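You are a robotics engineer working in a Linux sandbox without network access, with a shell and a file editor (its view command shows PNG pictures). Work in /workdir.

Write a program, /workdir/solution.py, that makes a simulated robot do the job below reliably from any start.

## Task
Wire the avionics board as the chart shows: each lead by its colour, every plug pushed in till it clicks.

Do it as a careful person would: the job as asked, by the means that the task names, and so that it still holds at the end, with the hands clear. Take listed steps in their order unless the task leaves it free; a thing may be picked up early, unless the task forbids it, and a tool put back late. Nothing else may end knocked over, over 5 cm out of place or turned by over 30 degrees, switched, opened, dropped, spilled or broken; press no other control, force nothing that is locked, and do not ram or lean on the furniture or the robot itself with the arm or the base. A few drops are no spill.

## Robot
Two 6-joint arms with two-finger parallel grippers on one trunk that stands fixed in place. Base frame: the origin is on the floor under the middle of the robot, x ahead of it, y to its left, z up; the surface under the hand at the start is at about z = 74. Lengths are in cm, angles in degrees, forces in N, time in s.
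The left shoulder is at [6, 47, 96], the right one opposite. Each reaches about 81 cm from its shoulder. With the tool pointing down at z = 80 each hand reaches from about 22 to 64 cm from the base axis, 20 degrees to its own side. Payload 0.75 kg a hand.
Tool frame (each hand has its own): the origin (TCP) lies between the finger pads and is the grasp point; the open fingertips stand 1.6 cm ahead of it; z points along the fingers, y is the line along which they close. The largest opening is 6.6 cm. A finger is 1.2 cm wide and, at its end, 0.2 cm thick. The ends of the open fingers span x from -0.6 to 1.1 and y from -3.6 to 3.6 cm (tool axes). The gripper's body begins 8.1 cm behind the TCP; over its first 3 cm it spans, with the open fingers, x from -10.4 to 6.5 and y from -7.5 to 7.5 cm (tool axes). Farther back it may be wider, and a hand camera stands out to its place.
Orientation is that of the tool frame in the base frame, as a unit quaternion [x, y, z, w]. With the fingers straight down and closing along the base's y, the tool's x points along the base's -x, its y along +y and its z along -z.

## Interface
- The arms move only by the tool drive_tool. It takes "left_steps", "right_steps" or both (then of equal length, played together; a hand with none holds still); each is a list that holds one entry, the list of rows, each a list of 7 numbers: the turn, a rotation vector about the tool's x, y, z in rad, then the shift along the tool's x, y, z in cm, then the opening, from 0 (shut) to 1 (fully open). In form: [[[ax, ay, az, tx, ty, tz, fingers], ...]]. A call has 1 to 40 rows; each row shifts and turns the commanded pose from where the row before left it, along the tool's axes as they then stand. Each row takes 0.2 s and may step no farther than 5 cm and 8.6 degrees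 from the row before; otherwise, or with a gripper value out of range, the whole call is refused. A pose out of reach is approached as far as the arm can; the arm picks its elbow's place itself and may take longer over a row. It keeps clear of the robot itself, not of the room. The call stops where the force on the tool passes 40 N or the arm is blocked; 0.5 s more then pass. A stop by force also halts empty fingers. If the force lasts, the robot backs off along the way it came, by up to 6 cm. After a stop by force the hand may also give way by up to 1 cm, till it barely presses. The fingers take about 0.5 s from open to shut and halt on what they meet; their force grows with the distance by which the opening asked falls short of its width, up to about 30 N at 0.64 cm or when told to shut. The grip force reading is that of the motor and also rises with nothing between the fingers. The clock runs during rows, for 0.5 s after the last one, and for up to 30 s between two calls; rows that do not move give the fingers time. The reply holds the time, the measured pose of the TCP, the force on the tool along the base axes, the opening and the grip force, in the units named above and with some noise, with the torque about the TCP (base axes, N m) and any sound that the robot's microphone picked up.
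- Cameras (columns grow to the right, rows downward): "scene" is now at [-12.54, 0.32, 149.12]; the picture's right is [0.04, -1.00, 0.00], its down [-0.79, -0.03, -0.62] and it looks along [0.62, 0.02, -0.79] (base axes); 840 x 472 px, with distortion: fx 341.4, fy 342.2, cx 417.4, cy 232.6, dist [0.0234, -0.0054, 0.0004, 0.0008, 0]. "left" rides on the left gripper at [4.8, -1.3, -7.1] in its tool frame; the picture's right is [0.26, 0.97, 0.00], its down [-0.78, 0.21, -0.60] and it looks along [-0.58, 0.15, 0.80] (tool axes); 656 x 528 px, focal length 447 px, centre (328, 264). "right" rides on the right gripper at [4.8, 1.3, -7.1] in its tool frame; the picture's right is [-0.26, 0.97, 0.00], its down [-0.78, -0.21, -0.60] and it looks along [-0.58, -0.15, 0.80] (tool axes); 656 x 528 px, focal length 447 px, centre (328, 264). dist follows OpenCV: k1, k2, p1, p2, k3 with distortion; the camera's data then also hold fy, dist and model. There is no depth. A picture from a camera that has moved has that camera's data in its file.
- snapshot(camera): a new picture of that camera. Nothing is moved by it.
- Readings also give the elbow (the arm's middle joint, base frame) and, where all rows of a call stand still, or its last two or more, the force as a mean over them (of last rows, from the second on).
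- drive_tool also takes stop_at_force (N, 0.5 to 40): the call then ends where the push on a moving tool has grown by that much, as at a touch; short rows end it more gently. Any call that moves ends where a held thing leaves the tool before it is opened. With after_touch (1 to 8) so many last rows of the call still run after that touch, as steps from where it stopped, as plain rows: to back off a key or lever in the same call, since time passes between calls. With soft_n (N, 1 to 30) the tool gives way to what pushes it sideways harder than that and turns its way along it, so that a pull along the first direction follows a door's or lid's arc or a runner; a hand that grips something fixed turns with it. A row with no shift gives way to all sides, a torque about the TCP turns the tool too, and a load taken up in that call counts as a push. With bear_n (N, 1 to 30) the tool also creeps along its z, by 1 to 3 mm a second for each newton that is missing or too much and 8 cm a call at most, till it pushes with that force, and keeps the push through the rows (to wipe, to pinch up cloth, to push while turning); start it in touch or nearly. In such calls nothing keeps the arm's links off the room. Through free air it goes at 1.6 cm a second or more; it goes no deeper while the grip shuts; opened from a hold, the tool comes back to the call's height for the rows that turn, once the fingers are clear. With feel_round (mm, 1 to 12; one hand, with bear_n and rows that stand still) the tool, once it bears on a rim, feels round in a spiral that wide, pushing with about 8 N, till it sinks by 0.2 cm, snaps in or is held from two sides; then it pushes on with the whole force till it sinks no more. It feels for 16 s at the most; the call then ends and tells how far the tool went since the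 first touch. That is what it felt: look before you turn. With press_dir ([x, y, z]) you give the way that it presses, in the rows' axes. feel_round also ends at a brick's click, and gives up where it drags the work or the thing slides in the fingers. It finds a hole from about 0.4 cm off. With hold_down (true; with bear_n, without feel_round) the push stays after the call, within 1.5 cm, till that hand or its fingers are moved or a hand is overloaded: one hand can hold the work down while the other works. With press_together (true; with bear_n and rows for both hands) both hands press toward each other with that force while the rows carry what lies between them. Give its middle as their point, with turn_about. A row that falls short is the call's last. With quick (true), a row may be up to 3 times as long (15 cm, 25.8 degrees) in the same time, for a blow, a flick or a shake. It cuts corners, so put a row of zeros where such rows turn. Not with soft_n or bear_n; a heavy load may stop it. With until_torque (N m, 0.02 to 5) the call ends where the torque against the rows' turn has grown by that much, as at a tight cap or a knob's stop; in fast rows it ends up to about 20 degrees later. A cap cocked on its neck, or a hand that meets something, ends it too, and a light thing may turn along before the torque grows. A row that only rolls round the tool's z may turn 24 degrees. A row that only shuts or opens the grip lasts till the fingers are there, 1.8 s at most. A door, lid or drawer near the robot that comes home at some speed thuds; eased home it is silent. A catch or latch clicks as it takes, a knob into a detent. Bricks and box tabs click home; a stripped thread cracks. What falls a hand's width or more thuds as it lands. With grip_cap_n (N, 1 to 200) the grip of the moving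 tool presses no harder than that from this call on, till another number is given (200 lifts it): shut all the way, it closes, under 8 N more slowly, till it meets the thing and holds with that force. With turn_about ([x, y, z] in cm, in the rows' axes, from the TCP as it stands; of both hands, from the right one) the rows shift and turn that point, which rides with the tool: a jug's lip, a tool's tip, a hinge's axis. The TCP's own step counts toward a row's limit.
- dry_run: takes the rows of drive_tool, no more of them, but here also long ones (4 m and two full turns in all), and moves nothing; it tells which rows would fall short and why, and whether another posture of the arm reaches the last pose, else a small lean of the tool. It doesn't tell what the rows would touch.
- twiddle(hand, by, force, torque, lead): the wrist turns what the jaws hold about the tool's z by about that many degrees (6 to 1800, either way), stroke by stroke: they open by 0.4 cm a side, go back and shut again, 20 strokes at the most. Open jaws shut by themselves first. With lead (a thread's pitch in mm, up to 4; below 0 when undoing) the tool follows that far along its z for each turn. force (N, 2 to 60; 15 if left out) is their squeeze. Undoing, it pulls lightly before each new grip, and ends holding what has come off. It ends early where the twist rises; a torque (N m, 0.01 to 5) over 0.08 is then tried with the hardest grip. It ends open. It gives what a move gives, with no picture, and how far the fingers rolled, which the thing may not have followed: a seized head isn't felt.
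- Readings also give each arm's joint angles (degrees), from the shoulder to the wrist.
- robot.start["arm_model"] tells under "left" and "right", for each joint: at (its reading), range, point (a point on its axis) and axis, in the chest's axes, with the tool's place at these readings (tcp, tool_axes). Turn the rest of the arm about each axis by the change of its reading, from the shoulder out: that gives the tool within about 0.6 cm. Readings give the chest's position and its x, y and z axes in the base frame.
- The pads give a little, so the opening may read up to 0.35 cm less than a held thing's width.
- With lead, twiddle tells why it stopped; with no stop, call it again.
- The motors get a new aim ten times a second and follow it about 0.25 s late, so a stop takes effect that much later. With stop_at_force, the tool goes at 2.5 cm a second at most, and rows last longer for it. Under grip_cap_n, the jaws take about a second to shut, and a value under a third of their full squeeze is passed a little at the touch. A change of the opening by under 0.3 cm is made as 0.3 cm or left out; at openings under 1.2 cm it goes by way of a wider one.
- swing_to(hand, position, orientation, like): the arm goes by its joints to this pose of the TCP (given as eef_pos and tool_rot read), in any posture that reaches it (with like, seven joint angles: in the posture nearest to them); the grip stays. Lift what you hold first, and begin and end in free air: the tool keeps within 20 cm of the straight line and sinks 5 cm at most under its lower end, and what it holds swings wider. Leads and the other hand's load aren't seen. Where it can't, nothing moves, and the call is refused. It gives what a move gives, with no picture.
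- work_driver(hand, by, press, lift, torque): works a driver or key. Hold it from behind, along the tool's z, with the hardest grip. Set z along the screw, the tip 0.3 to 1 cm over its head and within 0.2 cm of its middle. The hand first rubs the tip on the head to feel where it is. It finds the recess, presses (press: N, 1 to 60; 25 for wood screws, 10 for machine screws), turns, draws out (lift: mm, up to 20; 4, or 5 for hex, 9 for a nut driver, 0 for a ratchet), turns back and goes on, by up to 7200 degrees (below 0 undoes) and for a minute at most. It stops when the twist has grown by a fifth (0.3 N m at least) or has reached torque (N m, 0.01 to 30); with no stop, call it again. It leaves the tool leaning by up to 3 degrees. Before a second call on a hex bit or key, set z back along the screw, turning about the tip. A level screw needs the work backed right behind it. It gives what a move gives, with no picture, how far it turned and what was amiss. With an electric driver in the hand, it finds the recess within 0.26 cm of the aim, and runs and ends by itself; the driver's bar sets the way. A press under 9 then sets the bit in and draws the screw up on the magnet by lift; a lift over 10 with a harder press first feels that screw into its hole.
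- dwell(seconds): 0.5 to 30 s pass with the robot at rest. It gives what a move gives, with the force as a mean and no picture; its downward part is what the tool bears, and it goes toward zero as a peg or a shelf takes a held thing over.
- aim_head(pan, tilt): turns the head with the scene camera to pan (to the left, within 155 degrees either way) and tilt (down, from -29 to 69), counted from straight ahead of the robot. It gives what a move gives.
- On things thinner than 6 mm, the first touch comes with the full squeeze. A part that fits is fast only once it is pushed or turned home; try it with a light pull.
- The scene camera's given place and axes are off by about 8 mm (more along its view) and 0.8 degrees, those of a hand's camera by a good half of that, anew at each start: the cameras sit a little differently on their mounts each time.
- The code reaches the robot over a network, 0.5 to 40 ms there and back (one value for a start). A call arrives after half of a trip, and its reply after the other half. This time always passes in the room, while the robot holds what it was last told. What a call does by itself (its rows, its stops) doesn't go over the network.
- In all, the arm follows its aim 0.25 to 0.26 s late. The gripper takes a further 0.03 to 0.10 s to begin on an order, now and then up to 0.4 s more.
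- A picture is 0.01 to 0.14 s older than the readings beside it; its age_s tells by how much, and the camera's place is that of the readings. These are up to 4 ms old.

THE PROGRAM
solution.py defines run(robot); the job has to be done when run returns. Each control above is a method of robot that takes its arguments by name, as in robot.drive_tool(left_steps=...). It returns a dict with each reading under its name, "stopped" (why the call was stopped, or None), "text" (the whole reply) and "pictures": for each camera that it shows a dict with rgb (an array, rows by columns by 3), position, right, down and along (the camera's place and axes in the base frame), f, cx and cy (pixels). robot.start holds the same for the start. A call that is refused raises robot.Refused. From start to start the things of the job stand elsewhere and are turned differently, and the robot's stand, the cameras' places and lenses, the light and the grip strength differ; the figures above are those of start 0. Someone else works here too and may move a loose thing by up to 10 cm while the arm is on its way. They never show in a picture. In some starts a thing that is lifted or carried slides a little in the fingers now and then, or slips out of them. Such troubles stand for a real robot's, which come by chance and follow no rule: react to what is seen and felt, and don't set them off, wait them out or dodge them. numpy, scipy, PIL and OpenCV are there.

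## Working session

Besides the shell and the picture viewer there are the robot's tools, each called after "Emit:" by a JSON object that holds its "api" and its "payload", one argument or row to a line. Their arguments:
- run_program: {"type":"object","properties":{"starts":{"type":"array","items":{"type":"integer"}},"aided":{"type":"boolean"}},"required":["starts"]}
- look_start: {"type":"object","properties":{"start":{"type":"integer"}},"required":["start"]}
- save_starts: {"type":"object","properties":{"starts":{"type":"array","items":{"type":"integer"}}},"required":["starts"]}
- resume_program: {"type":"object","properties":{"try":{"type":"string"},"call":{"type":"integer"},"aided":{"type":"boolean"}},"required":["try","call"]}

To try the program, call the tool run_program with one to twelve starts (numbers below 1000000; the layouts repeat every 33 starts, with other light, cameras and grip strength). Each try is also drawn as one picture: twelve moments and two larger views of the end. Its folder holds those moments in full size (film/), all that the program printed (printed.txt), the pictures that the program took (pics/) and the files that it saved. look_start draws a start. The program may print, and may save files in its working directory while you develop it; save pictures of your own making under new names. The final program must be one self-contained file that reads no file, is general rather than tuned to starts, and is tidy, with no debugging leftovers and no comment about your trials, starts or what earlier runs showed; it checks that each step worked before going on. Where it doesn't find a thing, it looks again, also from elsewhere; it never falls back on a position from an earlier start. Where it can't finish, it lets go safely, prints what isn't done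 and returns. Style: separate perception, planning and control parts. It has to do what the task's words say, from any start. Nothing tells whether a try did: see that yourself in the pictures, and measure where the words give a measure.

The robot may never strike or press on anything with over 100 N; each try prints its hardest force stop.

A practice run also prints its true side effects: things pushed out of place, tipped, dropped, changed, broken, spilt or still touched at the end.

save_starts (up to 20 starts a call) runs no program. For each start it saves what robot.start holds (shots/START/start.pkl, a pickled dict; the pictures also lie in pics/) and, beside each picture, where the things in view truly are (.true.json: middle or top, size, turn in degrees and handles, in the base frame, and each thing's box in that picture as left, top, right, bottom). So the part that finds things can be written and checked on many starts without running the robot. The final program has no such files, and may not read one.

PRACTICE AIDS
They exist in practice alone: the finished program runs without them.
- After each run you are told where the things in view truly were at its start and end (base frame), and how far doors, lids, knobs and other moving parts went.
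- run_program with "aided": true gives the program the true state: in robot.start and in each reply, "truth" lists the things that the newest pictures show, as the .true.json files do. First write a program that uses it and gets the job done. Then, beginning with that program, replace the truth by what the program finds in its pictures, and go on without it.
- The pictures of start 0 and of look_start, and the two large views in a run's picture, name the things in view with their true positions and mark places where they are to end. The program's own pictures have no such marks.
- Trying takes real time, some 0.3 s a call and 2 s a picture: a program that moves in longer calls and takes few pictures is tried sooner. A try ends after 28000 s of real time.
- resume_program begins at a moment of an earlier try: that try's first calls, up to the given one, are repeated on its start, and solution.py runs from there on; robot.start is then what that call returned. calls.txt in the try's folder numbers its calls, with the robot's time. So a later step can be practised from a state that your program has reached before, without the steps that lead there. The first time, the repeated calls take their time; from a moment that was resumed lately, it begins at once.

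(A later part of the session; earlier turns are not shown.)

```bash
cd /workdir; cat src/0_head.py src/a_geometry.py src/b_models.py src/c_picture.py
```

```text
"""Wires the avionics board with two arms.

One hand lifts a lead by a plug, the other takes the end that then hangs free, and both plugs are pushed
home from above. The hand cameras calibrate the arms on the board's sockets and measure every plug.
"""
from dataclasses import dataclass
from itertools import permutations, product

import cv2
import numpy as np
from scipy.spatial.transform import Rotation

# =============================================================================
# Geometry (cm, radians unless a name says degrees; poses are 4 x 4 matrices)
# =============================================================================

UP = np.array([0.0, 0.0, 1.0])


def unit(v):
    return v / np.maximum(np.linalg.norm(v, axis=-1, keepdims=True), 1e-9)


def rotation(rotvec):
    return cv2.Rodrigues(np.asarray(rotvec, float))[0]


def rotvec_of(R):
    return Rotation.from_matrix(R).as_rotvec()


def pose(R=None, p=(0, 0, 0)):
    T = np.eye(4)
    if R is not None:
        T[:3, :3] = R
    T[:3, 3] = p
    return T


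def inverse(T):
    return pose(T[:3, :3].T, -T[:3, :3].T @ T[:3, 3])


def carry(T, points):
    """Points given in frame T, in T's parent frame."""
    return np.asarray(points, float) @ T[:3, :3].T + T[:3, 3]


def nudged(T, twist):
    """T shifted by twist[:3] and turned by twist[3:], along its own axes."""
    return T @ pose(rotation(twist[3:6]), twist[:3])


def twist_between(A, B):
    D = inverse(A) @ B
    return np.r_[D[:3, 3], rotvec_of(D[:3, :3])]


def shifted(T, offset):
    return pose(T[:3, :3], T[:3, 3] + offset)


def blend(A, B, share):
    return nudged(A, share * twist_between(A, B))


def heading(azimuth_deg):
    a = np.radians(azimuth_deg)
    return np.array([np.cos(a), np.sin(a), 0.0])


def azimuth_of(v):
    return np.degrees(np.arctan2(v[1], v[0]))


def angle_between(a, b):
    return np.degrees(np.arccos(np.clip(unit(a) @ unit(b), -1, 1)))


def frame_along(z, y_hint):
    """Axes with the given z, and y as near to the hint as may be."""
    z = unit(np.asarray(z, float))
    x = unit(np.cross(y_hint, z))
    return np.column_stack([x, np.cross(z, x), z])


def tool_axes(azimuth_deg, tilt_deg):
    """Fingers down and closing across the azimuth, their tips swung towards it by the tilt."""
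    t = np.radians(tilt_deg)
    return frame_along(heading(azimuth_deg) * np.sin(t) - UP * np.cos(t), heading(azimuth_deg + 90))


def spread(shift, turn_deg):
    """Covariance of a twist from standard deviations (one or three of each)."""
    return np.diag(np.r_[np.broadcast_to(shift, 3), np.radians(np.broadcast_to(turn_deg, 3))] ** 2)


class Chain:
    """The six moving joints of an arm."""

    def __init__(self, model, chest):
        self.moving = [i for i, (low, high) in enumerate(model["range"]) if high > low]
        self.zero = np.radians(model["at"])[self.moving]
        self.limits = np.radians(model["range"])[self.moving]
        self.points = carry(chest, np.array(model["point"])[self.moving])
        self.axes = unit(np.array(model["axis"])[self.moving] @ chest[:3, :3].T)
        axes = Rotation.from_matrix(np.transpose(model["tool_axes"])).as_matrix()
        self.tool = chest @ pose(axes, model["tcp"])
        self.shoulder = self.points[1]

    def links(self, q):
        """Tool pose, and each joint's point and axis."""
        R, t = np.eye(3), np.zeros(3)
        points, axes = np.empty((6, 3)), np.empty((6, 3))
        for i, turn in enumerate(q - self.zero):
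            points[i], axes[i] = R @ self.points[i] + t, R @ self.axes[i]
            R = R @ rotation(self.axes[i] * turn)
            t = points[i] - R @ self.points[i]
        return pose(R, t) @ self.tool, points, axes

    def forward(self, q):
        return self.links(q)[0]

    def jacobian(self, q):
        """Tool pose, and the tool's twist in base axes for each joint."""
        T, points, axes = self.links(q)
        return T, np.vstack([np.cross(axes, T[:3, 3] - points).T, axes.T])

    def posture(self, goal):
        """Joint angles for a tool pose with the elbow up and the wrist bent forward, or None beyond reach."""
        upper, fore = self.points[2] - self.shoulder, self.points[4] - self.points[2]
        wrist = carry(goal @ inverse(self.tool), self.points[4]) - self.shoulder
        a, b, c = (np.linalg.norm(v) for v in (upper, fore, wrist))
        if not 15 < c < a + b:
            return None
        ahead = unit((upper + fore) * [1, 1, 0])
        rise = np.arcsin(wrist[2] / c)
        upper_turn = rise + np.arccos((a * a + c * c - b * b) / (2 * a * c)) - np.arctan2(upper[2], upper @ ahead)
        fore_turn = rise - np.arccos((b * b + c * c - a * a) / (2 * b * c)) - np.arctan2(fore[2], fore @ ahead)
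        senses = np.sign([self.axes[0, 2], *np.cross(self.axes[1:3], ahead)[:, 2]])
        turns = senses * [np.radians(azimuth_of(wrist) - azimuth_of(ahead)), upper_turn, fore_turn - upper_turn]
        arm = np.linalg.multi_dot([rotation(axis * turn) for axis, turn in zip(self.axes, turns)])
        basis = np.column_stack([self.axes[3], self.axes[4], np.cross(self.axes[3], self.axes[4])])
        M = basis.T @ arm.T @ goal[:3, :3] @ self.tool[:3, :3].T @ rotation(self.axes[4] * self.zero[4]) @ basis
        bend = np.arccos(np.clip(M[0, 0], -1, 1)) - self.zero[4]
        q = self.zero + np.r_[turns, np.arctan2(M[1, 0], -M[2, 0]), bend, np.arctan2(M[0, 1], M[0, 2])]
        return (q + np.pi) % (2 * np.pi) - np.pi

    def between(self, start, end, shares, lift=0.0):
        """Joint angles on the way: the wrist's joints turn evenly and the tool goes straight, or in an arch."""
        a, b = self.forward(start)[:3, 3], self.forward(end)[:3, 3]
        path, bend = [], np.zeros(6)
        for share in shares:
            q = start + share * (end - start)
            for _ in range(3):
                T, J = self.jacobian(q + bend)
                J, miss = J[:3, :3], a + share * (b - a) + lift * np.sin(np.pi * share) ** 0.7 * UP - T[:3, 3]
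                bend[:3] += np.clip(np.linalg.solve(J.T @ J + 2 * np.eye(3), J.T @ miss), -0.2, 0.2)
            path.append(q + bend)
        return path

    def solve(self, goal, q):
        """Joint angles for a tool pose, near q."""
        q, weight = np.array(q), np.array([1, 1, 1, 20, 20, 20.0])
        for _ in range(20):
            T, J = self.jacobian(q)
            miss = weight * np.r_[goal[:3, 3] - T[:3, 3], rotvec_of(goal[:3, :3] @ T[:3, :3].T)]
            if np.abs(miss).max() < 2e-3:
                break
            J = J * weight[:, None]
            step = np.linalg.solve(J.T @ J + 0.05 * np.eye(6), J.T @ miss)
            q += step * min(1.0, 0.4 / np.abs(step).max())
        return q

# =============================================================================
# What the things of the job and the gripper are like
# =============================================================================

SIDES = ("left", "right")
OTHER = {"left": "right", "right": "left"}
OUTWARD = {"left": 1, "right": -1}

# The board's frame lies in the plane of the sockets, amid the flight controller's; x points away from the robot.
SOCKETS = {
    "CH1": (2, 4.8), "CH2": (2, 1.6), "CH3": (2, -1.6), "CH4": (2, -4.8),
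    "RADIO": (-2, 4.8), "SERVO V": (-2, 1.6), "LOGIC V": (-2, -1.6), "SENSOR": (-2, -4.8),
    "AILERON": (7, 15), "ELEVATOR": (7, 5), "RUDDER": (7, -5), "FLAP": (7, -15),
    "5 V": (-8.4, 2.6), "6 V": (-8.4, -2.6), "RECEIVER": (-7.6, 15), "TILT SENSOR": (-7.6, -15),
}
SOCKET_HEIGHT, PLATE_DEPTH, PLATE_HALF = 3.2, 2.1, (11.6, 20.4)
# Each module's top: middle, half size and colour.
MODULES = [
    ((-0.3, 0), (4.1, 7.2), (150, 186, 157)), ((-8.4, 0), (2.2, 5), (197, 191, 170)),
    ((-7.65, 15), (2.25, 3), (175, 164, 194)), ((-7.65, -15), (2.25, 3), (167, 190, 211)),
    *(((6.7, y), (1.8, 2.4), (197, 198, 195)) for y in (15, 5, -5, -15)),
]
USUAL_TABLE_Z = 74.0
CORD_LENGTH, CORD_WIDTH, BODY_LENGTH, RELIEF_LENGTH = 23.0, 0.35, 2.6, 0.9


def ring(radius, z):
    turn = np.linspace(0, 2 * np.pi, 20, endpoint=False)
    return np.column_stack([radius * np.cos(turn), radius * np.sin(turn), np.full(20, z)])


def slab(half_x, half_y, z):
    return np.array([(x, y, z) for x in (-half_x, half_x) for y in (-half_y, half_y)], float)


class Plug:
    """A kind of plug. Its frame is on the shoulder that meets the socket; z runs to the tip, y along its width."""

    def __init__(self, thickness, width, pin_thickness, pin_width, pin_length):
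        self.thickness, self.width, self.pin_length = thickness, width, pin_length
        self.round = thickness == width
        r, back = width / 2, -BODY_LENGTH
        if self.round:
            body = [ring(r - 0.04, 0), ring(r, -0.05), ring(r, back + 0.25), ring(r - 0.1, back)]
            pin = [ring(pin_width / 2, 0), ring(pin_width / 2, pin_length - 0.35), ring(pin_width / 4, pin_length)]
        else:
            body = [slab(thickness / 2 - x, r - y, z) for inset, x, y in ((0, .1, .1), (.1, 0, .1), (.1, .1, 0))
                    for z in (-inset, back + inset)]
            pin = [slab(pin_thickness / 2, pin_width / 2, z) for z in (0, pin_length - 0.3)]
            pin.append(slab(pin_thickness / 4, pin_width / 2, pin_length))
        relief = [ring(0.35, back), ring(0.25, back - RELIEF_LENGTH)]
        self.parts = [np.vstack(part) for part in (body, relief, pin)]
        self.tip = np.array([0, 0, pin_length])


JACK, BARREL, USB = Plug(1.2, 1.2, 0.35, 0.35, 1.4), Plug(1.2, 1.2, 0.55, 0.55, 1.0), Plug(1.0, 1.7, 0.45, 1.22, 0.9)
MIDDLE = np.array([0, 0, -BODY_LENGTH / 2])
CORD_END = np.array([0, 0, -BODY_LENGTH - RELIEF_LENGTH])


@dataclass(frozen=True)
class Lead:
    colour: str
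    plug: Plug
    sockets: tuple


# The chart, in an order that leaves the way to each socket free: the far row first.
CHART = (
    Lead("orange", JACK, ("CH3", "ELEVATOR")), Lead("green", JACK, ("CH2", "RUDDER")),
    Lead("yellow", JACK, ("CH1", "AILERON")), Lead("blue", JACK, ("CH4", "FLAP")),
    Lead("white", USB, ("RADIO", "RECEIVER")), Lead("purple", USB, ("SENSOR", "TILT SENSOR")),
    Lead("red", BARREL, ("SERVO V", "6 V")), Lead("black", BARREL, ("LOGIC V", "5 V")),
)
# Hue and its tolerance in degrees, and the least saturation.
HUES = {"red": (1, 11, 0.42), "orange": (24, 9, 0.55), "yellow": (50, 11, 0.5), "green": (140, 20, 0.47),
        "blue": (219, 18, 0.45), "purple": (270, 20, 0.36)}

FULL_GAP = 6.6
# Sections of a finger along the tool's z: its span in x, and in y from the gripping plane outward.
FINGER = ((1.71, (-0.23, 0.78), (0.01, 0.2)), (-2.0, (-1.56, 1.48), (0.38, 1.96)), (-5.2, (-3.0, 2.6), (0.7, 3.3)))


def finger_parts(gap, first=0):
    """The two fingers between a section and the next, as convex parts in the tool's frame."""
    return [np.array([(x, sign * (gap / 2 + y), z) for z, xs, ys in FINGER[first:first + 2] for x in xs for y in ys])
            for sign in (1, -1)]


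def gripper_balls(side, gap):
    """The gripper as rows of centre (tool frame) and radius."""
    edges = ((1.55, -0.1, 0.63, 0.1, 0.17), (0.9, -0.25, 0.65, 0.3, 0.3), (0.1, -0.4, 0.65, 0.55, 0.45),
             (-0.9, -0.55, 0.65, 0.85, 0.65), (-2.1, -0.8, 0.7, 1.15, 0.85), (-3.6, -1.4, 1.3, 1.1, 1.0),
             (-5.2, -2.0, 2.0, 1.1, 1.1), (-6.7, -1.8, 1.4, 1.1, 1.1))
    fingers = [(x, sign * (gap / 2 + y), z, r) for z, *xs, y, r in edges for x in xs for sign in (1, -1)]
    rail = [(x, y, -8.6, 1.6) for x in (-1.5, 0.3) for y in np.linspace(-6.1, 6.1, 7)]
    camera = [(5.4, -1.3 * OUTWARD[side], -8.0, 1.4), (3.2, -1.3 * OUTWARD[side], -8.8, 1.0)]
    housing = [(x, y, z, 1.7) for x, z in ((-10.1, -11.7), (-7.7, -12.6)) for y in (-0.9, 0.9)]
    wrist = [(-4.8, 0, -12.5, 2.0), (0, 0, -12, 3.2), (0, 0, -15.5, 3.2), (0, 0, -19.5, 3.4)]
    return np.array(fingers + rail + camera + housing + wrist)

# =============================================================================
# Perception: pictures and outlines
# =============================================================================

def ramp(x, low, high):
    """0 at low, 1 at high, linear between."""
    return np.clip((x - low) / (high - low), 0, 1)


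class Picture:
    """A colour-balanced picture with its lens and its camera's best known pose."""

    def __init__(self, data, gains=(1, 1, 1)):
        rgb = data["rgb"].astype(np.float32) * np.float32(gains)
        self.focal = float(data["f"])
        self.centre = np.array([data["cx"], data["cy"]]) - 0.5
        if "dist" in data:
            lens = np.array([[self.focal, 0, data["cx"]], [0, data.get("fy", self.focal), data["cy"]], [0, 0, 1]])
            ideal = np.array([[self.focal, 0, data["cx"]], [0, self.focal, data["cy"]], [0, 0, 1]])
            rgb = cv2.undistort(rgb, lens, np.array(data["dist"], float), None, ideal)
        self.rgb = cv2.GaussianBlur(rgb, (0, 0), 0.7)
        self.size = np.array(rgb.shape[1::-1])
        axes = np.column_stack([data["right"], data["down"], data["along"]])
        self.pose = pose(Rotation.from_matrix(axes).as_matrix(), data["position"])
        self.hidden = np.zeros(rgb.shape[:2], np.uint8)

    def pixels(self, seen):
        """Pixels of points in the camera's frame."""
        return self.focal * seen[..., :2] / np.maximum(seen[..., 2:], 0.5) + self.centre

    def project(self, points):
        return self.pixels(carry(inverse(self.pose), points))

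    def rays(self, pixels):
        flat = (np.asarray(pixels, float) - self.centre) / self.focal
        return unit(np.concatenate([flat, np.ones_like(flat[..., :1])], -1)) @ self.pose[:3, :3].T

    def on_level(self, pixels, z):
        """Where the pixels' rays meet a level plane."""
        rays, eye = self.rays(pixels), self.pose[:3, 3]
        return eye + rays * (z - eye[2]) / np.minimum(rays[..., 2:], -1e-3)

    def shows(self, pixels, margin=3):
        inside = ((pixels > margin) & (pixels < self.size - 1 - margin)).all(-1)
        return inside & (lookup(self.hidden, pixels) == 0)

    def slopes(self, T, points):
        """Pixels of an object's points, and their change with a twist of its pose T in the camera's frame."""
        seen = carry(T, points)
        depth = np.maximum(seen[:, 2], 0.5)
        lens = np.zeros((len(seen), 2, 3))
        lens[:, 0, 0] = lens[:, 1, 1] = 1
        lens[:, :, 2] = -seen[:, :2] / depth[:, None]
        shift = self.focal / depth[:, None, None] * lens @ T[:3, :3]
        return self.pixels(seen), np.concatenate([shift, np.cross(points[:, None], shift)], 2)


def lookup(image, pixels):
    """Nearest pixels' values."""
    at = np.rint(pixels).astype(np.int32)
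    return image[np.clip(at[..., 1], 0, image.shape[0] - 1), np.clip(at[..., 0], 0, image.shape[1] - 1)]


def sample(image, grid):
    """Interpolated values on a two-dimensional grid of pixels."""
    return cv2.remap(image, grid.astype(np.float32), None, cv2.INTER_LINEAR, borderMode=cv2.BORDER_REPLICATE)


def outline(picture, parts, T, count=110):
    """Points on the common outline of convex parts: place on the object, outward normal in the picture, part."""
    rings = []
    for corners in parts:
        pixels = picture.pixels(carry(T, corners))
        order = cv2.convexHull(pixels.astype(np.float32), returnPoints=False).ravel()
        sides = np.roll(pixels[order], -1, 0) - pixels[order]
        normals = unit(sides[:, ::-1] * [1, -1])
        rings.append((corners[order], pixels[order], normals, np.linalg.norm(sides, axis=1)))
    step = max(2.0, sum(ring[3].sum() for ring in rings) / count)
    found = []
    for i, (corners, pixels, normals, lengths) in enumerate(rings):
        ends = np.cumsum(lengths)
        along = np.arange(step / 2, ends[-1], step)
        side = np.searchsorted(ends, along)
        share = 1 - (ends[side] - along) / lengths[side]
        points = corners[side] + share[:, None] * (np.roll(corners, -1, 0) - corners)[side]
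        at = picture.pixels(carry(T, points))
        free = np.ones(len(at), bool)
        for j, (_, other, other_normals, _) in enumerate(rings):
            if j != i:
                free &= np.einsum("pkd,kd->pk", at[:, None] - other, other_normals).max(1) > 1.5
        found.append((points[free], normals[side][free], np.full(free.sum(), i)))
    return [np.concatenate(column) for column in zip(*found)]


def find_edges(picture, pixels, normals, reach, belongs):
    """Offset of the likeliest colour step along each normal, and how clear it is (0 to 1).

    belongs(inner, outer) rates the colours on the two sides of each step.
    """
    offsets = np.arange(-reach - 3, reach + 3.01, 0.5)
    grid = pixels[:, None] + offsets[None, :, None] * normals[:, None]
    aside = 1.2 * (normals[:, ::-1] * [1, -1])[:, None]
    colours = sum(sample(picture.rgb, grid + k * aside) for k in (-1, 0, 1)) / 3
    inner, outer, offsets = colours[:, 2:-10], colours[:, 10:-2], offsets[6:-6]
    across = outer - inner
    contrast = np.linalg.norm(across, axis=2)
    slope = np.einsum("psc,psc->ps", colours[:, 7:-5] - colours[:, 5:-7], across) / (contrast + 1e-3)
    rating = belongs(inner, outer)
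    peak = np.zeros_like(slope, bool)
    peak[:, 1:-1] = (slope[:, 1:-1] >= slope[:, :-2]) & (slope[:, 1:-1] > slope[:, 2:])
    score = peak * np.sqrt(np.maximum(slope, 0)) * rating * np.exp(-0.7 * (offsets / reach) ** 2)
    rows, best = np.arange(len(pixels)), np.clip(score.argmax(1), 1, len(offsets) - 2)
    before, at, after = (slope[rows, best + k] for k in (-1, 0, 1))
    fine = np.clip(0.25 * (after - before) / np.maximum(2 * at - before - after, 1e-3), -0.3, 0.3)
    clear = (score[rows, best] > 0) * ramp(contrast[rows, best], 7, 25) * ramp(rating[rows, best], 0.1, 0.5)
    return offsets[best] + fine, clear


def fit_outline(picture, parts, prior, covariance, belongs, reaches, start=None, usable=None):
    """Pose in the camera's frame that lays an object's outline on the picture's edges.

    Gives the pose, its covariance, and the share of each part's visible outline that lies on an edge.
    """
    T, bias = prior if start is None else start, 0.0
    pull = np.zeros((7, 7))
    pull[:6, :6], pull[6, 6] = np.linalg.inv(covariance), 1 / 0.4 ** 2
    for reach in reaches:
        points, normals, part = outline(picture, parts, T)
        pixels = picture.pixels(carry(T, points))
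        keep = picture.shows(pixels) & (True if usable is None else usable(points))
        if keep.sum() < 8:
            return T, covariance, np.zeros(len(parts))
        points, normals, part, pixels = points[keep], normals[keep], part[keep], pixels[keep]
        offsets, clear = find_edges(picture, pixels, normals, reach, lambda a, b: belongs(a, b, part[:, None]))
        edges = np.sum(pixels * normals, 1) + offsets
        for tolerance in np.maximum(reach * np.array([0.7, 0.4, 0.25, 0.2]), 0.7):
            pixels, slopes = picture.slopes(T, points)
            misses = edges - np.sum(pixels * normals, 1) - bias
            J = np.c_[np.einsum("pd,pdk->pk", normals, slopes), np.ones(len(misses))]
            weights = clear / (1 + (misses / tolerance) ** 2) ** 2 / (1.5 * tolerance) ** 2
            information = J.T * weights @ J + pull
            step = np.linalg.solve(information, J.T @ (weights * misses) + pull @ np.r_[twist_between(T, prior), -bias])
            T, bias = nudged(T, step), bias + step[6]
    agrees = clear * (np.abs(misses) < 1.5)
    support = np.array([agrees[part == i].sum() / max(3, np.sum(part == i)) for i in range(len(parts))])
    return T, np.linalg.inv(information)[:6, :6], support
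```

```bash
cd /workdir; cat src/d_plugs.py src/e_board.py
```

```text
# =============================================================================
# Perception: plugs
# =============================================================================

def likeness(rgb, colour):
    """How like a lead's colour each pixel is, 0 to 1."""
    red, green, blue = rgb[..., 0], rgb[..., 1], rgb[..., 2]
    value = np.maximum(np.maximum(red, green), blue)
    chroma = value - np.minimum(np.minimum(red, green), blue)
    saturation = chroma / (value + 6)
    if colour == "white":
        return ramp(saturation, 0.26, 0.16) * ramp(value, 60, 110)
    if colour == "black":
        return ramp(value, 85, 55) * ramp(chroma, 20, 11)
    hue, tolerance, least = HUES[colour]
    turn = np.degrees(np.arctan2((green - blue) * 0.866, red - (green + blue) / 2)) - hue
    return ramp(np.abs((turn + 180) % 360 - 180), 1.4 * tolerance, 0.7 * tolerance) * ramp(saturation, least - 0.08, least + 0.04)


def edge_rating(inner, outer, contrast=1.0):
    """How well an edge suits a lead, from the likeness on its two sides."""
    return np.maximum(ramp(inner - outer, 0.1, 0.6), 0.55 * inner * contrast)


@dataclass
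class Sighting:
    """A plug's pose, with the covariance of a twist of it and a mark from 0 to 1 for how well it was seen."""
    pose: np.ndarray
    covariance: np.ndarray
    mark: float = 0.0

    @property
    def middle(self):
        return carry(self.pose, MIDDLE)


class EdgeMaps:
    """For each of 16 directions, where a shrunk picture has the edge of something in a lead's colour."""
    PAD = 64

    def __init__(self, picture, colour, scale):
        self.scale = scale
        rgb = cv2.resize(picture.rgb, None, fx=scale, fy=scale, interpolation=cv2.INTER_AREA)
        hidden = cv2.resize(picture.hidden, rgb.shape[1::-1], interpolation=cv2.INTER_NEAREST) > 0
        like = likeness(rgb, colour).astype(np.float32)
        self.size = np.array(like.shape[::-1])
        self.inside, self.edges = self.padded(like, hidden, 0.6), []
        for turn in np.arange(16) * np.pi / 8:
            moves = [np.float32([[1, 0, d * np.cos(turn)], [0, 1, d * np.sin(turn)]]) for d in (1.5, -1.5)]
            (like_in, like_out), (rgb_in, rgb_out) = (
                [cv2.warpAffine(image, move, like.shape[::-1], borderMode=cv2.BORDER_REPLICATE) for move in moves]
                for image in (like, rgb))
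            contrast = ramp(np.abs(rgb_in - rgb_out).sum(2), 12, 45)
            self.edges.append(self.padded(cv2.dilate(edge_rating(like_in, like_out, contrast) * contrast, None), hidden, 0.35))

    def padded(self, image, hidden, neutral):
        return np.pad(np.where(hidden, neutral, image).astype(np.float32), self.PAD, constant_values=neutral)

    def scores(self, picture, plug, T, low, high):
        """How well a plug that looks as at T fits with its middle at each pixel from low to high."""
        middle = picture.pixels(carry(T, MIDDLE))
        points, normals, part = outline(picture, plug.parts, T, 60)
        points, normals = points[part < 2], normals[part < 2]
        directions = np.rint(np.arctan2(normals[:, 1], normals[:, 0]) * 8 / np.pi).astype(int) % 16
        core = [MIDDLE + 0.6 * (point - MIDDLE) for point in points[::3]]

        def mean(images, places):
            total = np.zeros((high - low)[::-1], np.float32)
            for image, pixel in zip(images, picture.pixels(carry(T, places))):
                x, y = low + self.PAD + np.clip(np.rint((pixel - middle) * self.scale).astype(int), -self.PAD, self.PAD)
                total += image[y:y + total.shape[0], x:x + total.shape[1]]
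            return total / len(places)

        return mean([self.edges[k] for k in directions], points) * mean([self.inside] * len(core), core)


def search_plug(picture, lead, guesses, radius, count=4):
    """Rough poses (camera frame) where the picture shows a plug like one of the guesses, within radius of the first."""
    middle = carry(guesses[0], MIDDLE)
    if middle[2] < 4:
        return []
    density = picture.focal / middle[2]
    maps = EdgeMaps(picture, lead.colour, min(1.0, 13 / density))
    centre, reach = picture.pixels(middle) * maps.scale, radius * density * maps.scale
    low, high = (np.clip(centre + d, 0, maps.size).astype(int) for d in (-reach, reach + 1))
    if (high <= low).any():
        return []
    scores = np.array([maps.scores(picture, lead.plug, T, low, high) for T in guesses])
    best, which, found = scores.max(0), scores.argmax(0), []
    while len(found) < count and best.max() > 0.2:
        y, x = np.unravel_index(best.argmax(), best.shape)
        T = guesses[which[y, x]]
        was = carry(T, MIDDLE)
        now = np.r_[((low + [x, y] + 0.5) / maps.scale - 0.5 - picture.centre) / picture.focal, 1] * was[2]
        found.append(shifted(T, now - was))
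        cv2.circle(best, (int(x), int(y)), int(density * maps.scale), 0, -1)
    return found


def fit_plug(picture, lead, prior, covariance, start):
    """Sighting in the camera's frame that comes of fitting the plug's outline from a rough pose."""
    def belongs(inner, outer, part):
        metal = 0.5 * ramp(np.ptp(inner, axis=-1) / (inner.max(-1) + 6), 0.4, 0.25)
        return np.where(part == 2, metal, edge_rating(likeness(inner, lead.colour), likeness(outer, lead.colour)))

    density = picture.focal / carry(start, MIDDLE)[2]
    reaches = [max(3, round(density * size)) for size in (0.25, 0.15, 0.08)]
    T, covariance, support = fit_outline(picture, lead.plug.parts, prior, covariance, belongs, reaches, start)
    core = picture.pixels(carry(T, MIDDLE + 0.6 * (lead.plug.parts[0] - MIDDLE)))
    core = core[picture.shows(core)]
    filled = likeness(lookup(picture.rgb, core), lead.colour).mean() if len(core) > 3 else 0.0
    return Sighting(T, covariance, float(support @ [0.6, 0.3, 0.1] * ramp(filled, 0.2, 0.7)))


def turned_about_middle(T, rotvec):
    return T @ pose(None, MIDDLE) @ pose(rotation(rotvec)) @ pose(None, -MIDDLE)


def find_plug(picture, lead, expected):
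    """The best sighting of a plug near where it is expected, or None."""
    prior, covariance = inverse(picture.pose) @ expected.pose, expected.covariance
    middle = carry(prior, MIDDLE)
    sight = prior[:3, :3].T @ unit(middle)
    depth_doubt = np.sqrt(sight @ covariance[:3, :3] @ sight) / np.linalg.norm(middle)
    turn_doubt = np.sqrt(sight[:2] @ covariance[3:5, 3:5] @ sight[:2])

    def steps(doubt, step):
        count = min(3, int(2.2 * doubt / step + 0.5))
        return step * np.array(sorted(range(-count, count + 1), key=abs))

    rolls = [0] if lead.plug.round else steps(np.sqrt(covariance[5, 5]), 0.5)
    guesses = [shifted(nudged(turned_about_middle(prior, sight * turn), [0, 0, 0, 0, 0, roll]), middle * np.expm1(far))
               for far in steps(depth_doubt, 0.11) for turn in steps(turn_doubt, 0.16) for roll in rolls]
    radius = 0.5 + 3 * np.sqrt(np.diag(covariance)[:3].max())
    found = [fit_plug(picture, lead, prior, covariance, T) for T in search_plug(picture, lead, guesses, radius)]

    def merit(sighting):
        miss = twist_between(prior, sighting.pose)
        return sighting.mark - 0.008 * miss @ np.linalg.solve(covariance, miss)

    best = max(found, key=merit, default=None)
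    if best is None or merit(best) < 0.4:
        return None
    return Sighting(picture.pose @ best.pose, best.covariance, best.mark)


def lying_plugs(picture, lead, floor_z):
    """All sightings of a lead's plugs that lie on a level floor, best first."""
    height = floor_z + lead.plug.thickness / 2
    centre, to_camera = picture.on_level(picture.centre, height), inverse(picture.pose)

    def lying(middle, direction):
        return to_camera @ pose(frame_along(direction, np.cross(UP, direction)), middle) @ pose(None, -MIDDLE)

    fits, found = [], []
    for T in search_plug(picture, lead, [lying(centre, heading(a)) for a in range(0, 360, 10)], 60, 8):
        direction = (picture.pose @ T)[:3, 2]
        T = lying(picture.on_level(picture.pixels(carry(T, MIDDLE)), height), direction)
        seen = fit_plug(picture, lead, T, spread((0.4, 1, 1), (10, 4, 4)), T)
        fits.append(Sighting(picture.pose @ seen.pose, seen.covariance, seen.mark))
    for seen in sorted(fits, key=lambda sighting: -sighting.mark):
        if seen.mark > 0.55 and all(np.linalg.norm(seen.middle - other.middle) > 3 for other in found):
            found.append(seen)
    return found


def clutter(picture, lead, sighting):
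    """How much of other leads lies where the fingers would come down beside a plug, 0 to 1."""
    along = unit(sighting.pose[:3, 2] * [1, 1, 0])
    offsets = np.linspace(0.1, 1.1, 9) + lead.plug.width / 2
    points = [sighting.middle - 0.4 * UP + a * along + b * np.cross(along, UP)
              for a in np.linspace(-1.2, 1.2, 7) for b in np.r_[offsets, -offsets]]
    pixels = picture.project(points)
    colours = lookup(picture.rgb, pixels)
    others = np.max([likeness(colours, other.colour) for other in CHART if other is not lead], 0)
    return min(1.0, 8 * np.mean((others > 0.5) & picture.shows(pixels)))

# =============================================================================
# Perception: the board, the fingers, and the arms' calibration
# =============================================================================

def top_view(picture, z, corner, size, step):
    """The picture laid onto a level plane; rows run along x and columns along y from the corner."""
    x, y = np.meshgrid(*(c + step * np.arange(s / step) for c, s in zip(corner, size)), indexing="ij")
    return sample(picture.rgb, picture.project(np.stack([x, y, np.full_like(x, z)], -1)))


def locate_board(picture, table_z):
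    """The board's x, y and turn in a picture from afar, or None."""
    corner, step = np.array([10.0, -60.0]), 0.25
    view = top_view(picture, table_z + SOCKET_HEIGHT, corner, (70, 110), step).mean(2)
    half = np.array(PLATE_HALF) + 1
    x, y = np.meshgrid(*(np.arange(-h, h + 0.01, step) for h in half), indexing="ij")
    best = (0.5, None)
    for turn in np.radians(np.arange(-16, 16.1, 2)):
        along, across = x * np.cos(turn) + y * np.sin(turn), y * np.cos(turn) - x * np.sin(turn)
        tops = sum((abs(along - middle[0]) < size[0]) & (abs(across - middle[1]) < size[1]) for middle, size, _ in MODULES)
        match = cv2.matchTemplate(view, tops.astype(np.float32), cv2.TM_CCOEFF_NORMED)
        if match.max() > best[0]:
            best = (match.max(), np.r_[corner + half + step * np.array(np.unravel_index(match.argmax(), match.shape)), turn])
    return best[1]


def locate_table(picture, table_z):
    """The y of the mat's right edge, where the wall stands."""
    red, green, blue = np.moveaxis(top_view(picture, table_z, (35, -90), (30, 60), 0.5), 2, 0)
    mat = np.flatnonzero(np.mean((green > 1.18 * red) & (green > blue), 0) > 0.2)
    return -90 + 0.5 * mat[0] if len(mat) else -60.0


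def dark_spots(picture):
    """Pixels of the middles of dark, compact spots on light ground."""
    grey = picture.rgb.mean(2)
    ground = cv2.morphologyEx(grey, cv2.MORPH_CLOSE, cv2.getStructuringElement(cv2.MORPH_RECT, (33, 33)))
    count, labels, stats, middles = cv2.connectedComponentsWithStats(((grey < 0.62 * ground) & (ground > 85)).astype(np.uint8))
    spots = []
    for i in range(1, count):
        x, y, width, height, area = stats[i]
        if 9 < area < 2000 and picture.shows(np.array([[x, y], [x + width - 1, y + height - 1]]), 0).all():
            inside = np.argwhere(labels[y:y + height, x:x + width] == i)
            narrow, wide = np.linalg.eigvalsh(np.cov(inside.T) + np.eye(2) / 12)
            if area > 0.9 * 4 * np.pi * np.sqrt(narrow * wide) and narrow > max(0.9, 0.03 * wide):
                spots.append(middles[i])
    return np.reshape(spots, (-1, 2))


def match_pattern(expected, spots, radius, tolerance):
    """Index pairs of expected pixels and spots that agree under one shift, small turn and small change of scale."""
    pattern, spots = expected @ [1, 1j], spots @ [1, 1j]
    changes = [scale * np.exp(1j * turn) for scale in (1, 0.94, 1.06) for turn in (0, -0.04, 0.04, -0.08, 0.08)]
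    best, best_distances = 0, np.full((len(pattern), 1), np.inf)
    for i, j in np.argwhere(abs(pattern[:, None] - spots) < radius):
        for change in changes if radius > 4 * tolerance else [1]:
            distances = abs(((pattern - pattern[i]) * change + spots[j])[:, None] - spots)
            score = np.exp(-(distances.min(1) / tolerance) ** 2).sum() - 0.5 * abs(pattern[i] - spots[j]) / radius
            if score > best:
                best, best_distances = score, distances
    paired = np.flatnonzero(best_distances.min(1) < 1.3 * tolerance)
    return paired, best_distances.argmin(1)[paired]


def colour_gains(picture, board):
    """Gains for red, green and blue that give the modules' tops their own colours; None if too few show."""
    ratios = []
    for middle, size, colour in MODULES:
        pixels = picture.project(carry(board, [(middle[0] + size[0] * x, middle[1] + size[1] * y, 0)
                                               for x in np.linspace(-0.7, 0.7, 5) for y in np.linspace(-0.7, 0.7, 5)]))
        seen = lookup(picture.rgb, pixels[picture.shows(pixels)])
        if len(seen) > 12 and np.median(seen, 0).max() < 250:
            ratio = colour / np.median(seen, 0)
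            ratios.append(ratio / ratio.mean())
    return np.median(ratios, 0) if len(ratios) > 2 else None


def hide_fingers(picture, mount, gap):
    """Marks the pixels that a hand's own fingers cover."""
    for part in finger_parts(gap) + finger_parts(gap, 1):
        corners = np.clip(picture.pixels(carry(inverse(mount), part)), -2e4, 2e4)
        cv2.fillConvexPoly(picture.hidden, cv2.convexHull(corners.astype(np.int32)), 1)
    picture.hidden = cv2.dilate(picture.hidden, np.ones((7, 7), np.uint8))


def fit_fingers(picture, mount, gap):
    """The camera's pose on the tool and its covariance, from the fingertips' outline; None if they aren't clear."""
    def belongs(inner, outer, _):
        return ramp(inner.max(-1), 115, 80) * ramp(outer.mean(-1) - inner.mean(-1), 5, 25)

    parts, lever = [carry(inverse(mount), part) for part in finger_parts(gap)], inverse(mount)
    fits = [fit_outline(picture, parts, np.eye(4), spread(0.4, 0.5), belongs, (30, 20, 12, 7, 4), pose(None, start),
                        lambda points: carry(inverse(lever), points)[:, 2] > -1.3)
            for start in [(0, 0, 0), *product((-0.4, 0.4), (-0.4, 0.4), (0,))]]
    T, covariance, support = max(fits, key=lambda fit: fit[2].min())
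    return (mount @ inverse(T), covariance) if support.min() > 0.7 else None


class Calibration:
    """Kalman estimate of the board's pose and of how each hand truly lies beside its motors' readings.

    For each arm it holds the joints' offsets, their give under the arm's weight, a twist of the camera's
    mount, and a twist of the tool that holds only near the posture of the last look.
    """
    BOARD = slice(0, 4)
    BOARD_DOUBT = np.diag([2.5, 2.5, 0.3, np.radians(3)]) ** 2
    LOCAL_DOUBT = spread(0.12, 0.25)
    LOCAL_RANGE = np.radians(25)
    LEVERS = np.array([50, 45, 25, 8, 8, 3.0])

    def __init__(self, chains, mounts):
        self.chains, self.mounts = chains, dict(mounts)
        self.last_look = {side: np.zeros(6) for side in SIDES}
        self.state, self.covariance = np.zeros(52), np.zeros((52, 52))
        for side in SIDES:
            offsets, give, mount, local = self.blocks(side)
            self.covariance[offsets, offsets] = np.diag(np.radians([1, 1, 1.2, 2.5, 2.5, 2.5]) ** 2)
            self.covariance[give, give] = np.diag(np.radians([0, 0.6, 0.6, 0.6, 0.6, 0.3]) ** 2)
            self.covariance[mount, mount], self.covariance[local, local] = spread(0.4, 0.5), self.LOCAL_DOUBT

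    @staticmethod
    def blocks(side):
        first = 4 + 24 * SIDES.index(side)
        return [slice(first + 6 * k, first + 6 * k + 6) for k in range(4)]

    def restart(self, block, value, covariance):
        self.state[block], self.covariance[block], self.covariance[:, block] = value, 0, 0
        self.covariance[block, block] = covariance

    def place_board(self, x, y, z, turn):
        self.restart(self.BOARD, (x, y, z, turn), self.BOARD_DOUBT)

    def place_camera(self, side, mount, covariance):
        self.mounts[side] = mount
        self.restart(self.blocks(side)[2], 0, covariance + spread(0.03, 0.05))

    def board(self, state=None):
        x, y, z, turn = (self.state if state is None else state)[self.BOARD]
        return pose(rotation(UP * turn), (x, y, z))

    def socket(self, name):
        return carry(self.board(), [*SOCKETS[name], 0])

    def mount(self, side, state=None):
        return nudged(self.mounts[side], (self.state if state is None else state)[self.blocks(side)[2]])

    def nearness(self, side, q):
        return np.exp(-np.sum(((q - self.last_look[side]) / self.LOCAL_RANGE) ** 2))

    def tool(self, side, q, state=None):
        """The tool's true pose at these readings."""
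        offsets, give, _, local = ((self.state if state is None else state)[block] for block in self.blocks(side))
        T, points, axes = self.chains[side].links(q)
        load = np.cross(axes, carry(T, [-1.5, 0, -12]) - points)[:, 2] / self.LEVERS
        return nudged(self.chains[side].forward(q + offsets + give * load), local * self.nearness(side, q))

    def camera(self, side, q, state=None):
        return self.tool(side, q, state) @ self.mount(side, state)

    def readings_for(self, side, goal, q):
        """The readings near q that put the tool truly at the goal."""
        chain = self.chains[side]
        for _ in range(3):
            q = chain.solve(goal @ inverse(self.tool(side, q)) @ chain.forward(q), q)
        return q

    def observe(self, side, q, picture, names, least):
        """Corrects the estimate by the named sockets in a picture, if enough of them show. Gives their number."""
        local, keep = self.blocks(side)[3], np.ones(len(self.state))
        keep[local] = self.nearness(side, q)
        self.state, self.covariance = self.state * keep, self.covariance * np.outer(keep, keep)
        self.covariance[local, local] += (1 - keep[local][0] ** 2) * self.LOCAL_DOUBT
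        self.last_look[side] = q
        holes, spots = np.array([[*SOCKETS[name], 0] for name in names]).reshape(-1, 3), dark_spots(picture)

        def predict(state):
            seen = carry(inverse(self.camera(side, q, state)) @ self.board(state), holes)
            return picture.pixels(seen), seen[:, 2]

        def linearise(state):
            pixels, depths = predict(state)
            slopes = np.zeros((*pixels.shape, len(state)))
            for k in np.r_[self.BOARD, self.blocks(side)[0].start:local.stop]:
                slopes[..., k] = (predict(state + 1e-4 * (np.arange(len(state)) == k))[0] - pixels) / 1e-4
            return pixels, slopes, depths

        state, covariance, paired = self.state, self.covariance, []
        for _ in range(3):
            pixels, slopes, depths = linearise(state)
            near = np.flatnonzero((depths > 4) & (abs(pixels - picture.centre) < picture.size / 2 + 60).all(1))
            if len(near) < least or len(spots) < least:
                return 0
            doubt = np.sqrt(np.median(np.einsum("pdk,kl,pdl->p", slopes[near], covariance, slopes[near])))
            tolerance = np.clip(0.3 * doubt + 3, 4, 12)
            paired, partners = match_pattern(pixels[near], spots, 3 * doubt + 5, tolerance)
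            if len(paired) < least:
                return 0
            H = slopes[near[paired]].reshape(-1, len(state))
            misses = (spots[partners] - pixels[near[paired]]).ravel() + H @ (state - self.state)
            gain = self.covariance @ H.T @ np.linalg.inv(H @ self.covariance @ H.T + 1.2 ** 2 * np.eye(len(H)))
            state, covariance = self.state + gain @ misses, self.covariance - gain @ H @ self.covariance
        self.state, self.covariance = state, (covariance + covariance.T) / 2
        picture.pose = self.camera(side, q)
        return len(paired)
```

```bash
cd /workdir; cat src/f_planning.py src/g_control.py
```

```text
# =============================================================================
# Planning: where the hands may be, and how they get there
# =============================================================================

PINCH = np.array([0.2, 0, 0.9])
PLUG_GRIP = np.array([0, 0, -1.5])
CORD_GRIP = CORD_END - [0, 0, 2.5]
SLANT, CORD_SLANT = 50, 75
TIP_BALLS = 12


def grip_pose(point, slant, across=False):
    """A plug's pose in the tool's frame, pinched at a point, with its pin slanting from the fingers towards the camera."""
    axes = rotation([0, np.radians(slant), 0]) @ rotation([0, 0, np.pi / 2 * across])
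    return pose(axes, PINCH) @ pose(None, -point)


def upright(place, azimuth):
    """Pose of a plug that points down, with its width across the azimuth."""
    return pose(tool_axes(azimuth, 0), place)


def hanging_from(cord_end, direction, length):
    """Where the middle of a plug comes to rest on a length of cord that leaves its hold in a direction."""
    bend = angle_between(direction, -UP) / 180
    aside = unit(direction * [1, 1, 0]) * 2.5 * (1 - np.cos(np.pi * bend))
    return cord_end + aside - UP * (length - 4.8 * bend ** 2 + MIDDLE[2] - CORD_END[2])


@dataclass
class Stance:
    """A hand's true pose with the arm's joint angles, the balls that it fills, and how awkward it is."""
    side: str
    tool: np.ndarray
    q: np.ndarray
    balls: np.ndarray
    cost: float


def gap_between(balls, others):
    if not len(others):
        return np.inf
    apart = np.linalg.norm(balls[:, None, :3] - others[None, :, :3], axis=2)
    return (apart - balls[:, 3:] - others[:, 3]).min()


def crowding(gap, least, plenty):
    """Cost of a clearance: none from plenty on, and endless under the least."""
    return np.inf if gap < least else 10 * max(0.0, (plenty - gap) / (plenty - least)) ** 2


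class Planner:
    """Knows what stands in the room, and rates poses and ways of the hands."""
    STAND = ((-20, 0, 70), (40, 70, 15))

    def __init__(self, calibration, wall_y):
        self.calibration, self.chains, self.wall_y = calibration, calibration.chains, wall_y
        self.seated = {}
        depth = SOCKET_HEIGHT / 2
        modules = [((*middle, -depth), (*size, depth)) for middle, size, _ in MODULES]
        others = [((0, 0, -SOCKET_HEIGHT), (*PLATE_HALF, SOCKET_HEIGHT - PLATE_DEPTH)),
                  ((10.3, 0, 0), (1.2, PLATE_HALF[1], 4.2)), ((29, 0, 0), (10, 24, 30)), ((0, 0, -SOCKET_HEIGHT - 50), (200, 200, 50))]
        self.boxes = np.array(modules + others)

    @property
    def table_z(self):
        return self.calibration.board()[2, 3] - SOCKET_HEIGHT

    def free_sockets(self):
        return [name for name in SOCKETS if name not in self.seated]

    def plug_balls(self, seated):
        """The plugs in these sockets with the first bit of their cords."""
        return np.array([(*self.calibration.socket(name) + height * UP, radius) for name, plug in seated.items()
                         for height, radius in ((0.9, plug.width / 2), (2.0, plug.width / 2), (3.1, 0.35), (4.0, 0.1))]).reshape(-1, 4)

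    def room_gap(self, balls):
        """Least clearance between the balls and what is fixed in the room."""
        def to_boxes(points, boxes):
            beyond = np.abs(points[:, None] - boxes[:, 0]) - boxes[:, 1]
            return (np.linalg.norm(np.maximum(beyond, 0), axis=2) + np.minimum(beyond.max(2), 0)).min(1)

        on_board = to_boxes(carry(inverse(self.calibration.board()), balls[:, :3]), self.boxes)
        nearest = np.minimum.reduce([on_board, to_boxes(balls[:, :3], np.array([self.STAND])), balls[:, 1] - self.wall_y - 1.5])
        return (nearest - balls[:, 3]).min()

    def balls(self, side, tool, q, gap):
        local = gripper_balls(side, gap)
        points = self.chains[side].links(q)[1]
        forearm = [(*points[4] + share * (points[2] - points[4]), 3.5) for share in (0.17, 0.34, 0.5, 0.75, 1)]
        return np.vstack([np.column_stack([carry(tool, local[:, :3]), local[:, 3]]), forearm])

    @staticmethod
    def strain(q):
        """Cost of a posture that nears a joint's stop, the straight elbow or the straight wrist."""
        _, shoulder, elbow, twist, bend, roll = np.degrees(q)
        return (crowding(shoulder, -28, -10) + crowding(elbow, 30, 52) + crowding(-elbow, -165, -145)
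                + crowding(-abs(twist), -160, -110) + crowding(bend, 12, 28) + crowding(-bend, -120, -108)
                + crowding(-abs(roll), -167, -145))

    def stance(self, side, tool, gap, others=(), seated=None):
        """Rates a hand's pose among the room, the seated plugs and other stances; the fingertips may touch the room."""
        q = self.chains[side].posture(tool)
        cost = np.inf if q is None else self.strain(q)
        if cost == np.inf:
            return Stance(side, tool, q, np.zeros((0, 4)), cost)
        balls = self.balls(side, tool, q, gap)
        cost += crowding(self.room_gap(balls[TIP_BALLS:]), 0.1, 1.5)
        cost += crowding(gap_between(balls, self.plug_balls(self.seated if seated is None else seated)), -0.4, 1.2)
        cost += max((crowding(gap_between(balls, other.balls), 1.5, 5) for other in others), default=0)
        return Stance(side, tool, q, balls, cost)

    def route(self, starts, goals, gaps, tether=None):
        """Legs that take the hands from their readings to the goals' with room to spare, or None.

        A leg is a goal for each hand that moves and the height of its arch. tether(tools) tells by how much
        the lead in hand would be overstretched.
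        """
        plugs = self.plug_balls(self.seated)

        def room(postures):
            tools = {side: self.calibration.tool(side, postures[side]) for side in SIDES}
            balls = {side: self.balls(side, tools[side], postures[side], gaps[side]) for side in SIDES}
            fixed = min(min(self.room_gap(balls[side]), gap_between(balls[side], plugs)) for side in goals)
            return np.array([fixed, gap_between(*balls.values()), -tether(tools) if tether else 0])

        def shortfall(legs):
            postures, worst = dict(starts), 0.0
            for ends, lift in legs:
                shares = np.linspace(0, 1, 16)[1:]
                paths = {side: self.chains[side].between(postures[side], ends[side], shares, lift) for side in ends}
                for k in range(len(shares)):
                    postures.update({side: path[k] for side, path in paths.items()})
                    worst = max(worst, (wanted - room(postures)).max())
            return worst

        wanted = np.minimum.reduce([[2.5, 3.0, 0.0], room(starts), room({**starts, **goals})]) - 0.3
        orders = [[goals]] + [[{side: goals[side]} for side in order] for order in permutations(goals) if len(goals) > 1]
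        best = (1.2, None)
        for lift, order in product((0, 4, 8, 14), orders):
            legs = [(ends, lift) for ends in order]
            best = min(best, (shortfall(legs), legs), key=lambda pair: pair[0])
            if best[0] <= 0:
                break
        return best[1]

# =============================================================================
# Control: the arms and the cameras
# =============================================================================

class Setback(Exception):
    """A step didn't work out; the job takes stock and tries again."""


class Arm:
    """One arm's readings, and the lag by which friction and load keep each joint behind its command."""
    LAG_BACK = np.radians([-0.15, -1.0, -0.3, -0.3, -0.3, -0.2])
    LAG_FORTH = np.radians([0.2, 0.4, 0.25, 0.3, 0.35, 0.3])
    GIVE = np.radians(1 / np.array([0.8, 5.5, 4.0, 1.0, 3.0, 0.15]))

    def __init__(self, side, start):
        self.side = side
        self.chain = Chain(start["arm_model"][side], pose(np.transpose(start["chest axes"]), start["chest position"]))
        self.q = self.commanded = None
        self.driven, self.pressing = np.zeros(6), False
        self.read(start)
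        self.opening = 0.0 if self.gap < 2 else min(1.0, self.gap / FULL_GAP)

    def read(self, reply):
        """Takes new readings. In free air they also correct what is believed of the command, which isn't read."""
        self.reported = pose(Rotation.from_quat(reply[self.side + "_tool_rot"]).as_matrix(), reply[self.side + "_eef_pos"])
        before, self.q = self.q, self.chain.solve(self.reported, np.radians(reply[self.side + "_joint angles"])[self.chain.moving])
        self.gap = reply[self.side + "_finger_gap"]
        self.wrench = np.r_[reply[self.side + "_ft_force"], reply[self.side + "_ft_torque"]]
        if self.commanded is None:
            self.commanded, self.pressing = self.q, False
        elif not self.pressing:
            lag, moved = self.commanded - self.q, np.degrees(abs(self.q - before))
            usual = np.where(self.driven > 0, self.LAG_FORTH, self.LAG_BACK)
            lag += abs(self.driven) * np.interp(moved, (1, 5), (0.6, 1)) * (usual - lag)
            self.commanded = self.q + np.clip(lag, self.LAG_BACK - np.radians(0.4), self.LAG_FORTH + np.radians(0.4))
        self.driven = np.zeros(6)

    def rows_through(self, commands):
        last, rows = self.chain.forward(self.commanded), []
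        for command in commands:
            twist = twist_between(last, self.chain.forward(command))
            twist *= min(1.0, 4.9 / max(1e-6, np.linalg.norm(twist[:3])), 0.148 / max(1e-6, np.linalg.norm(twist[3:])))
            rows.append([*map(float, twist[3:]), *map(float, twist[:3]), self.opening])
            last = nudged(last, twist)
        self.commanded = self.chain.solve(last, commands[-1])
        return rows

    def free_rows(self, path):
        """Rows that take the joints through a path in free air, each joint led by its lag."""
        reached, lag, commands = self.q, self.commanded - self.q, []
        for q in path:
            moves = abs(q - reached) > np.radians(0.08)
            self.driven = np.where(moves, np.sign(q - reached), self.driven)
            lag = np.where(moves, np.where(q > reached, self.LAG_FORTH, self.LAG_BACK), lag)
            reached = np.where(moves, q, reached)
            commands.append(reached + lag)
        return self.rows_through(commands)

    def pressing_rows(self, q, point, force, count):
        """Rows that make a point of the tool press with a force, and with no other, at the posture q."""
        T, J = self.chain.jacobian(q)
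        load = self.GIVE * (J.T @ np.r_[force, np.cross(T[:3, :3] @ point, force)]) / 100
        friction = np.interp((q + load - self.q) / np.radians(0.3), (-1, 1), (0, 1))
        command = q + load + self.LAG_BACK + friction * (self.LAG_FORTH - self.LAG_BACK)
        self.pressing = True
        return self.rows_through(np.linspace(self.commanded, command, count + 1)[1:])

    def relaxing_rows(self, count):
        """Rows that take the push off where the tool now is."""
        return self.rows_through(np.linspace(self.commanded, self.q + (self.LAG_BACK + self.LAG_FORTH) / 2, count + 1)[1:])


class Hands:
    """Moves both hands in true coordinates and takes pictures."""

    def __init__(self, robot):
        self.robot = robot
        self.arms = {side: Arm(side, robot.start) for side in SIDES}
        mounts = {side: inverse(arm.reported) @ Picture(self.snapshot(side)).pose for side, arm in self.arms.items()}
        self.calibration = Calibration({side: arm.chain for side, arm in self.arms.items()}, mounts)
        self.gains = {side: np.ones(3) for side in SIDES}
        self.clicks = 0

    def snapshot(self, camera):
        return self.robot.snapshot(camera=camera)["pictures"][camera]

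    def look(self, side):
        picture = Picture(self.snapshot(side), self.gains[side])
        picture.pose = self.calibration.camera(side, self.arms[side].q)
        hide_fingers(picture, self.calibration.mount(side), self.arms[side].gap)
        return picture

    def tool(self, side):
        return self.calibration.tool(side, self.arms[side].q)

    def absorb(self, reply):
        for arm in self.arms.values():
            arm.read(reply)
        self.clicks += "snap" in str(reply.get("heard"))
        return reply

    def drive(self, rows, **options):
        """Plays each hand's rows. A stop makes the measured pose the commanded one."""
        reply = self.robot.drive_tool(**{side + "_steps": [steps] for side, steps in rows.items()}, **options)
        if reply["stopped"]:
            for side in rows:
                self.arms[side].commanded = None
        return self.absorb(reply)

    def wait(self, seconds):
        self.absorb(self.robot.dwell(seconds=seconds))

    def set_gap(self, side, gap):
        self.arms[side].opening = float(np.clip(gap / FULL_GAP, 0, 1))
        self.drive({side: [[0.0] * 6 + [self.arms[side].opening]]})

    def readings_for(self, side, tool):
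        chain = self.arms[side].chain
        q = chain.posture(tool)
        return self.calibration.readings_for(side, tool, self.arms[side].q if q is None else q)

    def sweep(self, ends, lift=0.0, speed=20.0, smooth=False, **options):
        """Takes the hands to these readings in one go, at a speed in cm a second."""
        count = 1
        for side, end in ends.items():
            arm = self.arms[side]
            path = [arm.q] + arm.chain.between(arm.q, end, np.linspace(0, 1, 9)[1:], lift)
            tools = [arm.chain.forward(q) for q in path]
            twists = np.array([twist_between(a, b) for a, b in zip(tools, tools[1:])])
            pace = max(np.linalg.norm(twists[:, :3], axis=1).max() / (0.2 * speed),
                       np.degrees(np.linalg.norm(twists[:, 3:], axis=1).max()) / 7.5,
                       np.degrees(abs(np.diff(path, axis=0)).max()) / 12)
            count = max(count, int(np.ceil(8 * pace * (1.5 if smooth else 1))))
        shares = np.linspace(0, 1, count + 1)[1:]
        if smooth:
            shares = shares ** 2 * (3 - 2 * shares)
        paths = {side: self.arms[side].chain.between(self.arms[side].q, end, shares, lift) for side, end in ends.items()}
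        for first in range(0, count, 40):
            reply = self.drive({side: self.arms[side].free_rows(path[first:first + 40]) for side, path in paths.items()}, **options)
            if reply["stopped"]:
                raise Setback("a move was stopped: " + reply["stopped"])

    def move(self, side, tool, **options):
        self.sweep({side: self.readings_for(side, tool)}, **options)

    def settle(self, side, tool, point, tolerance=0.15, tries=4):
        """Corrects until a point that rides with the tool is where the pose puts it."""
        for _ in range(tries):
            if np.linalg.norm(carry(self.tool(side), point) - carry(tool, point)) < tolerance:
                break
            self.move(side, tool)

    def press(self, side, tool, point, newtons):
        """Pushes a point of the tool straight down, with the tool held at a true pose."""
        arm = self.arms[side]
        reply = self.drive({side: arm.pressing_rows(self.readings_for(side, tool), point, -newtons * UP, 3)})
        if reply["stopped"]:
            raise Setback("a push was stopped: " + reply["stopped"])

    def relax(self, side):
        arm = self.arms[side]
        if arm.pressing:
            self.drive({side: arm.relaxing_rows(3)})
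            arm.pressing = False
```

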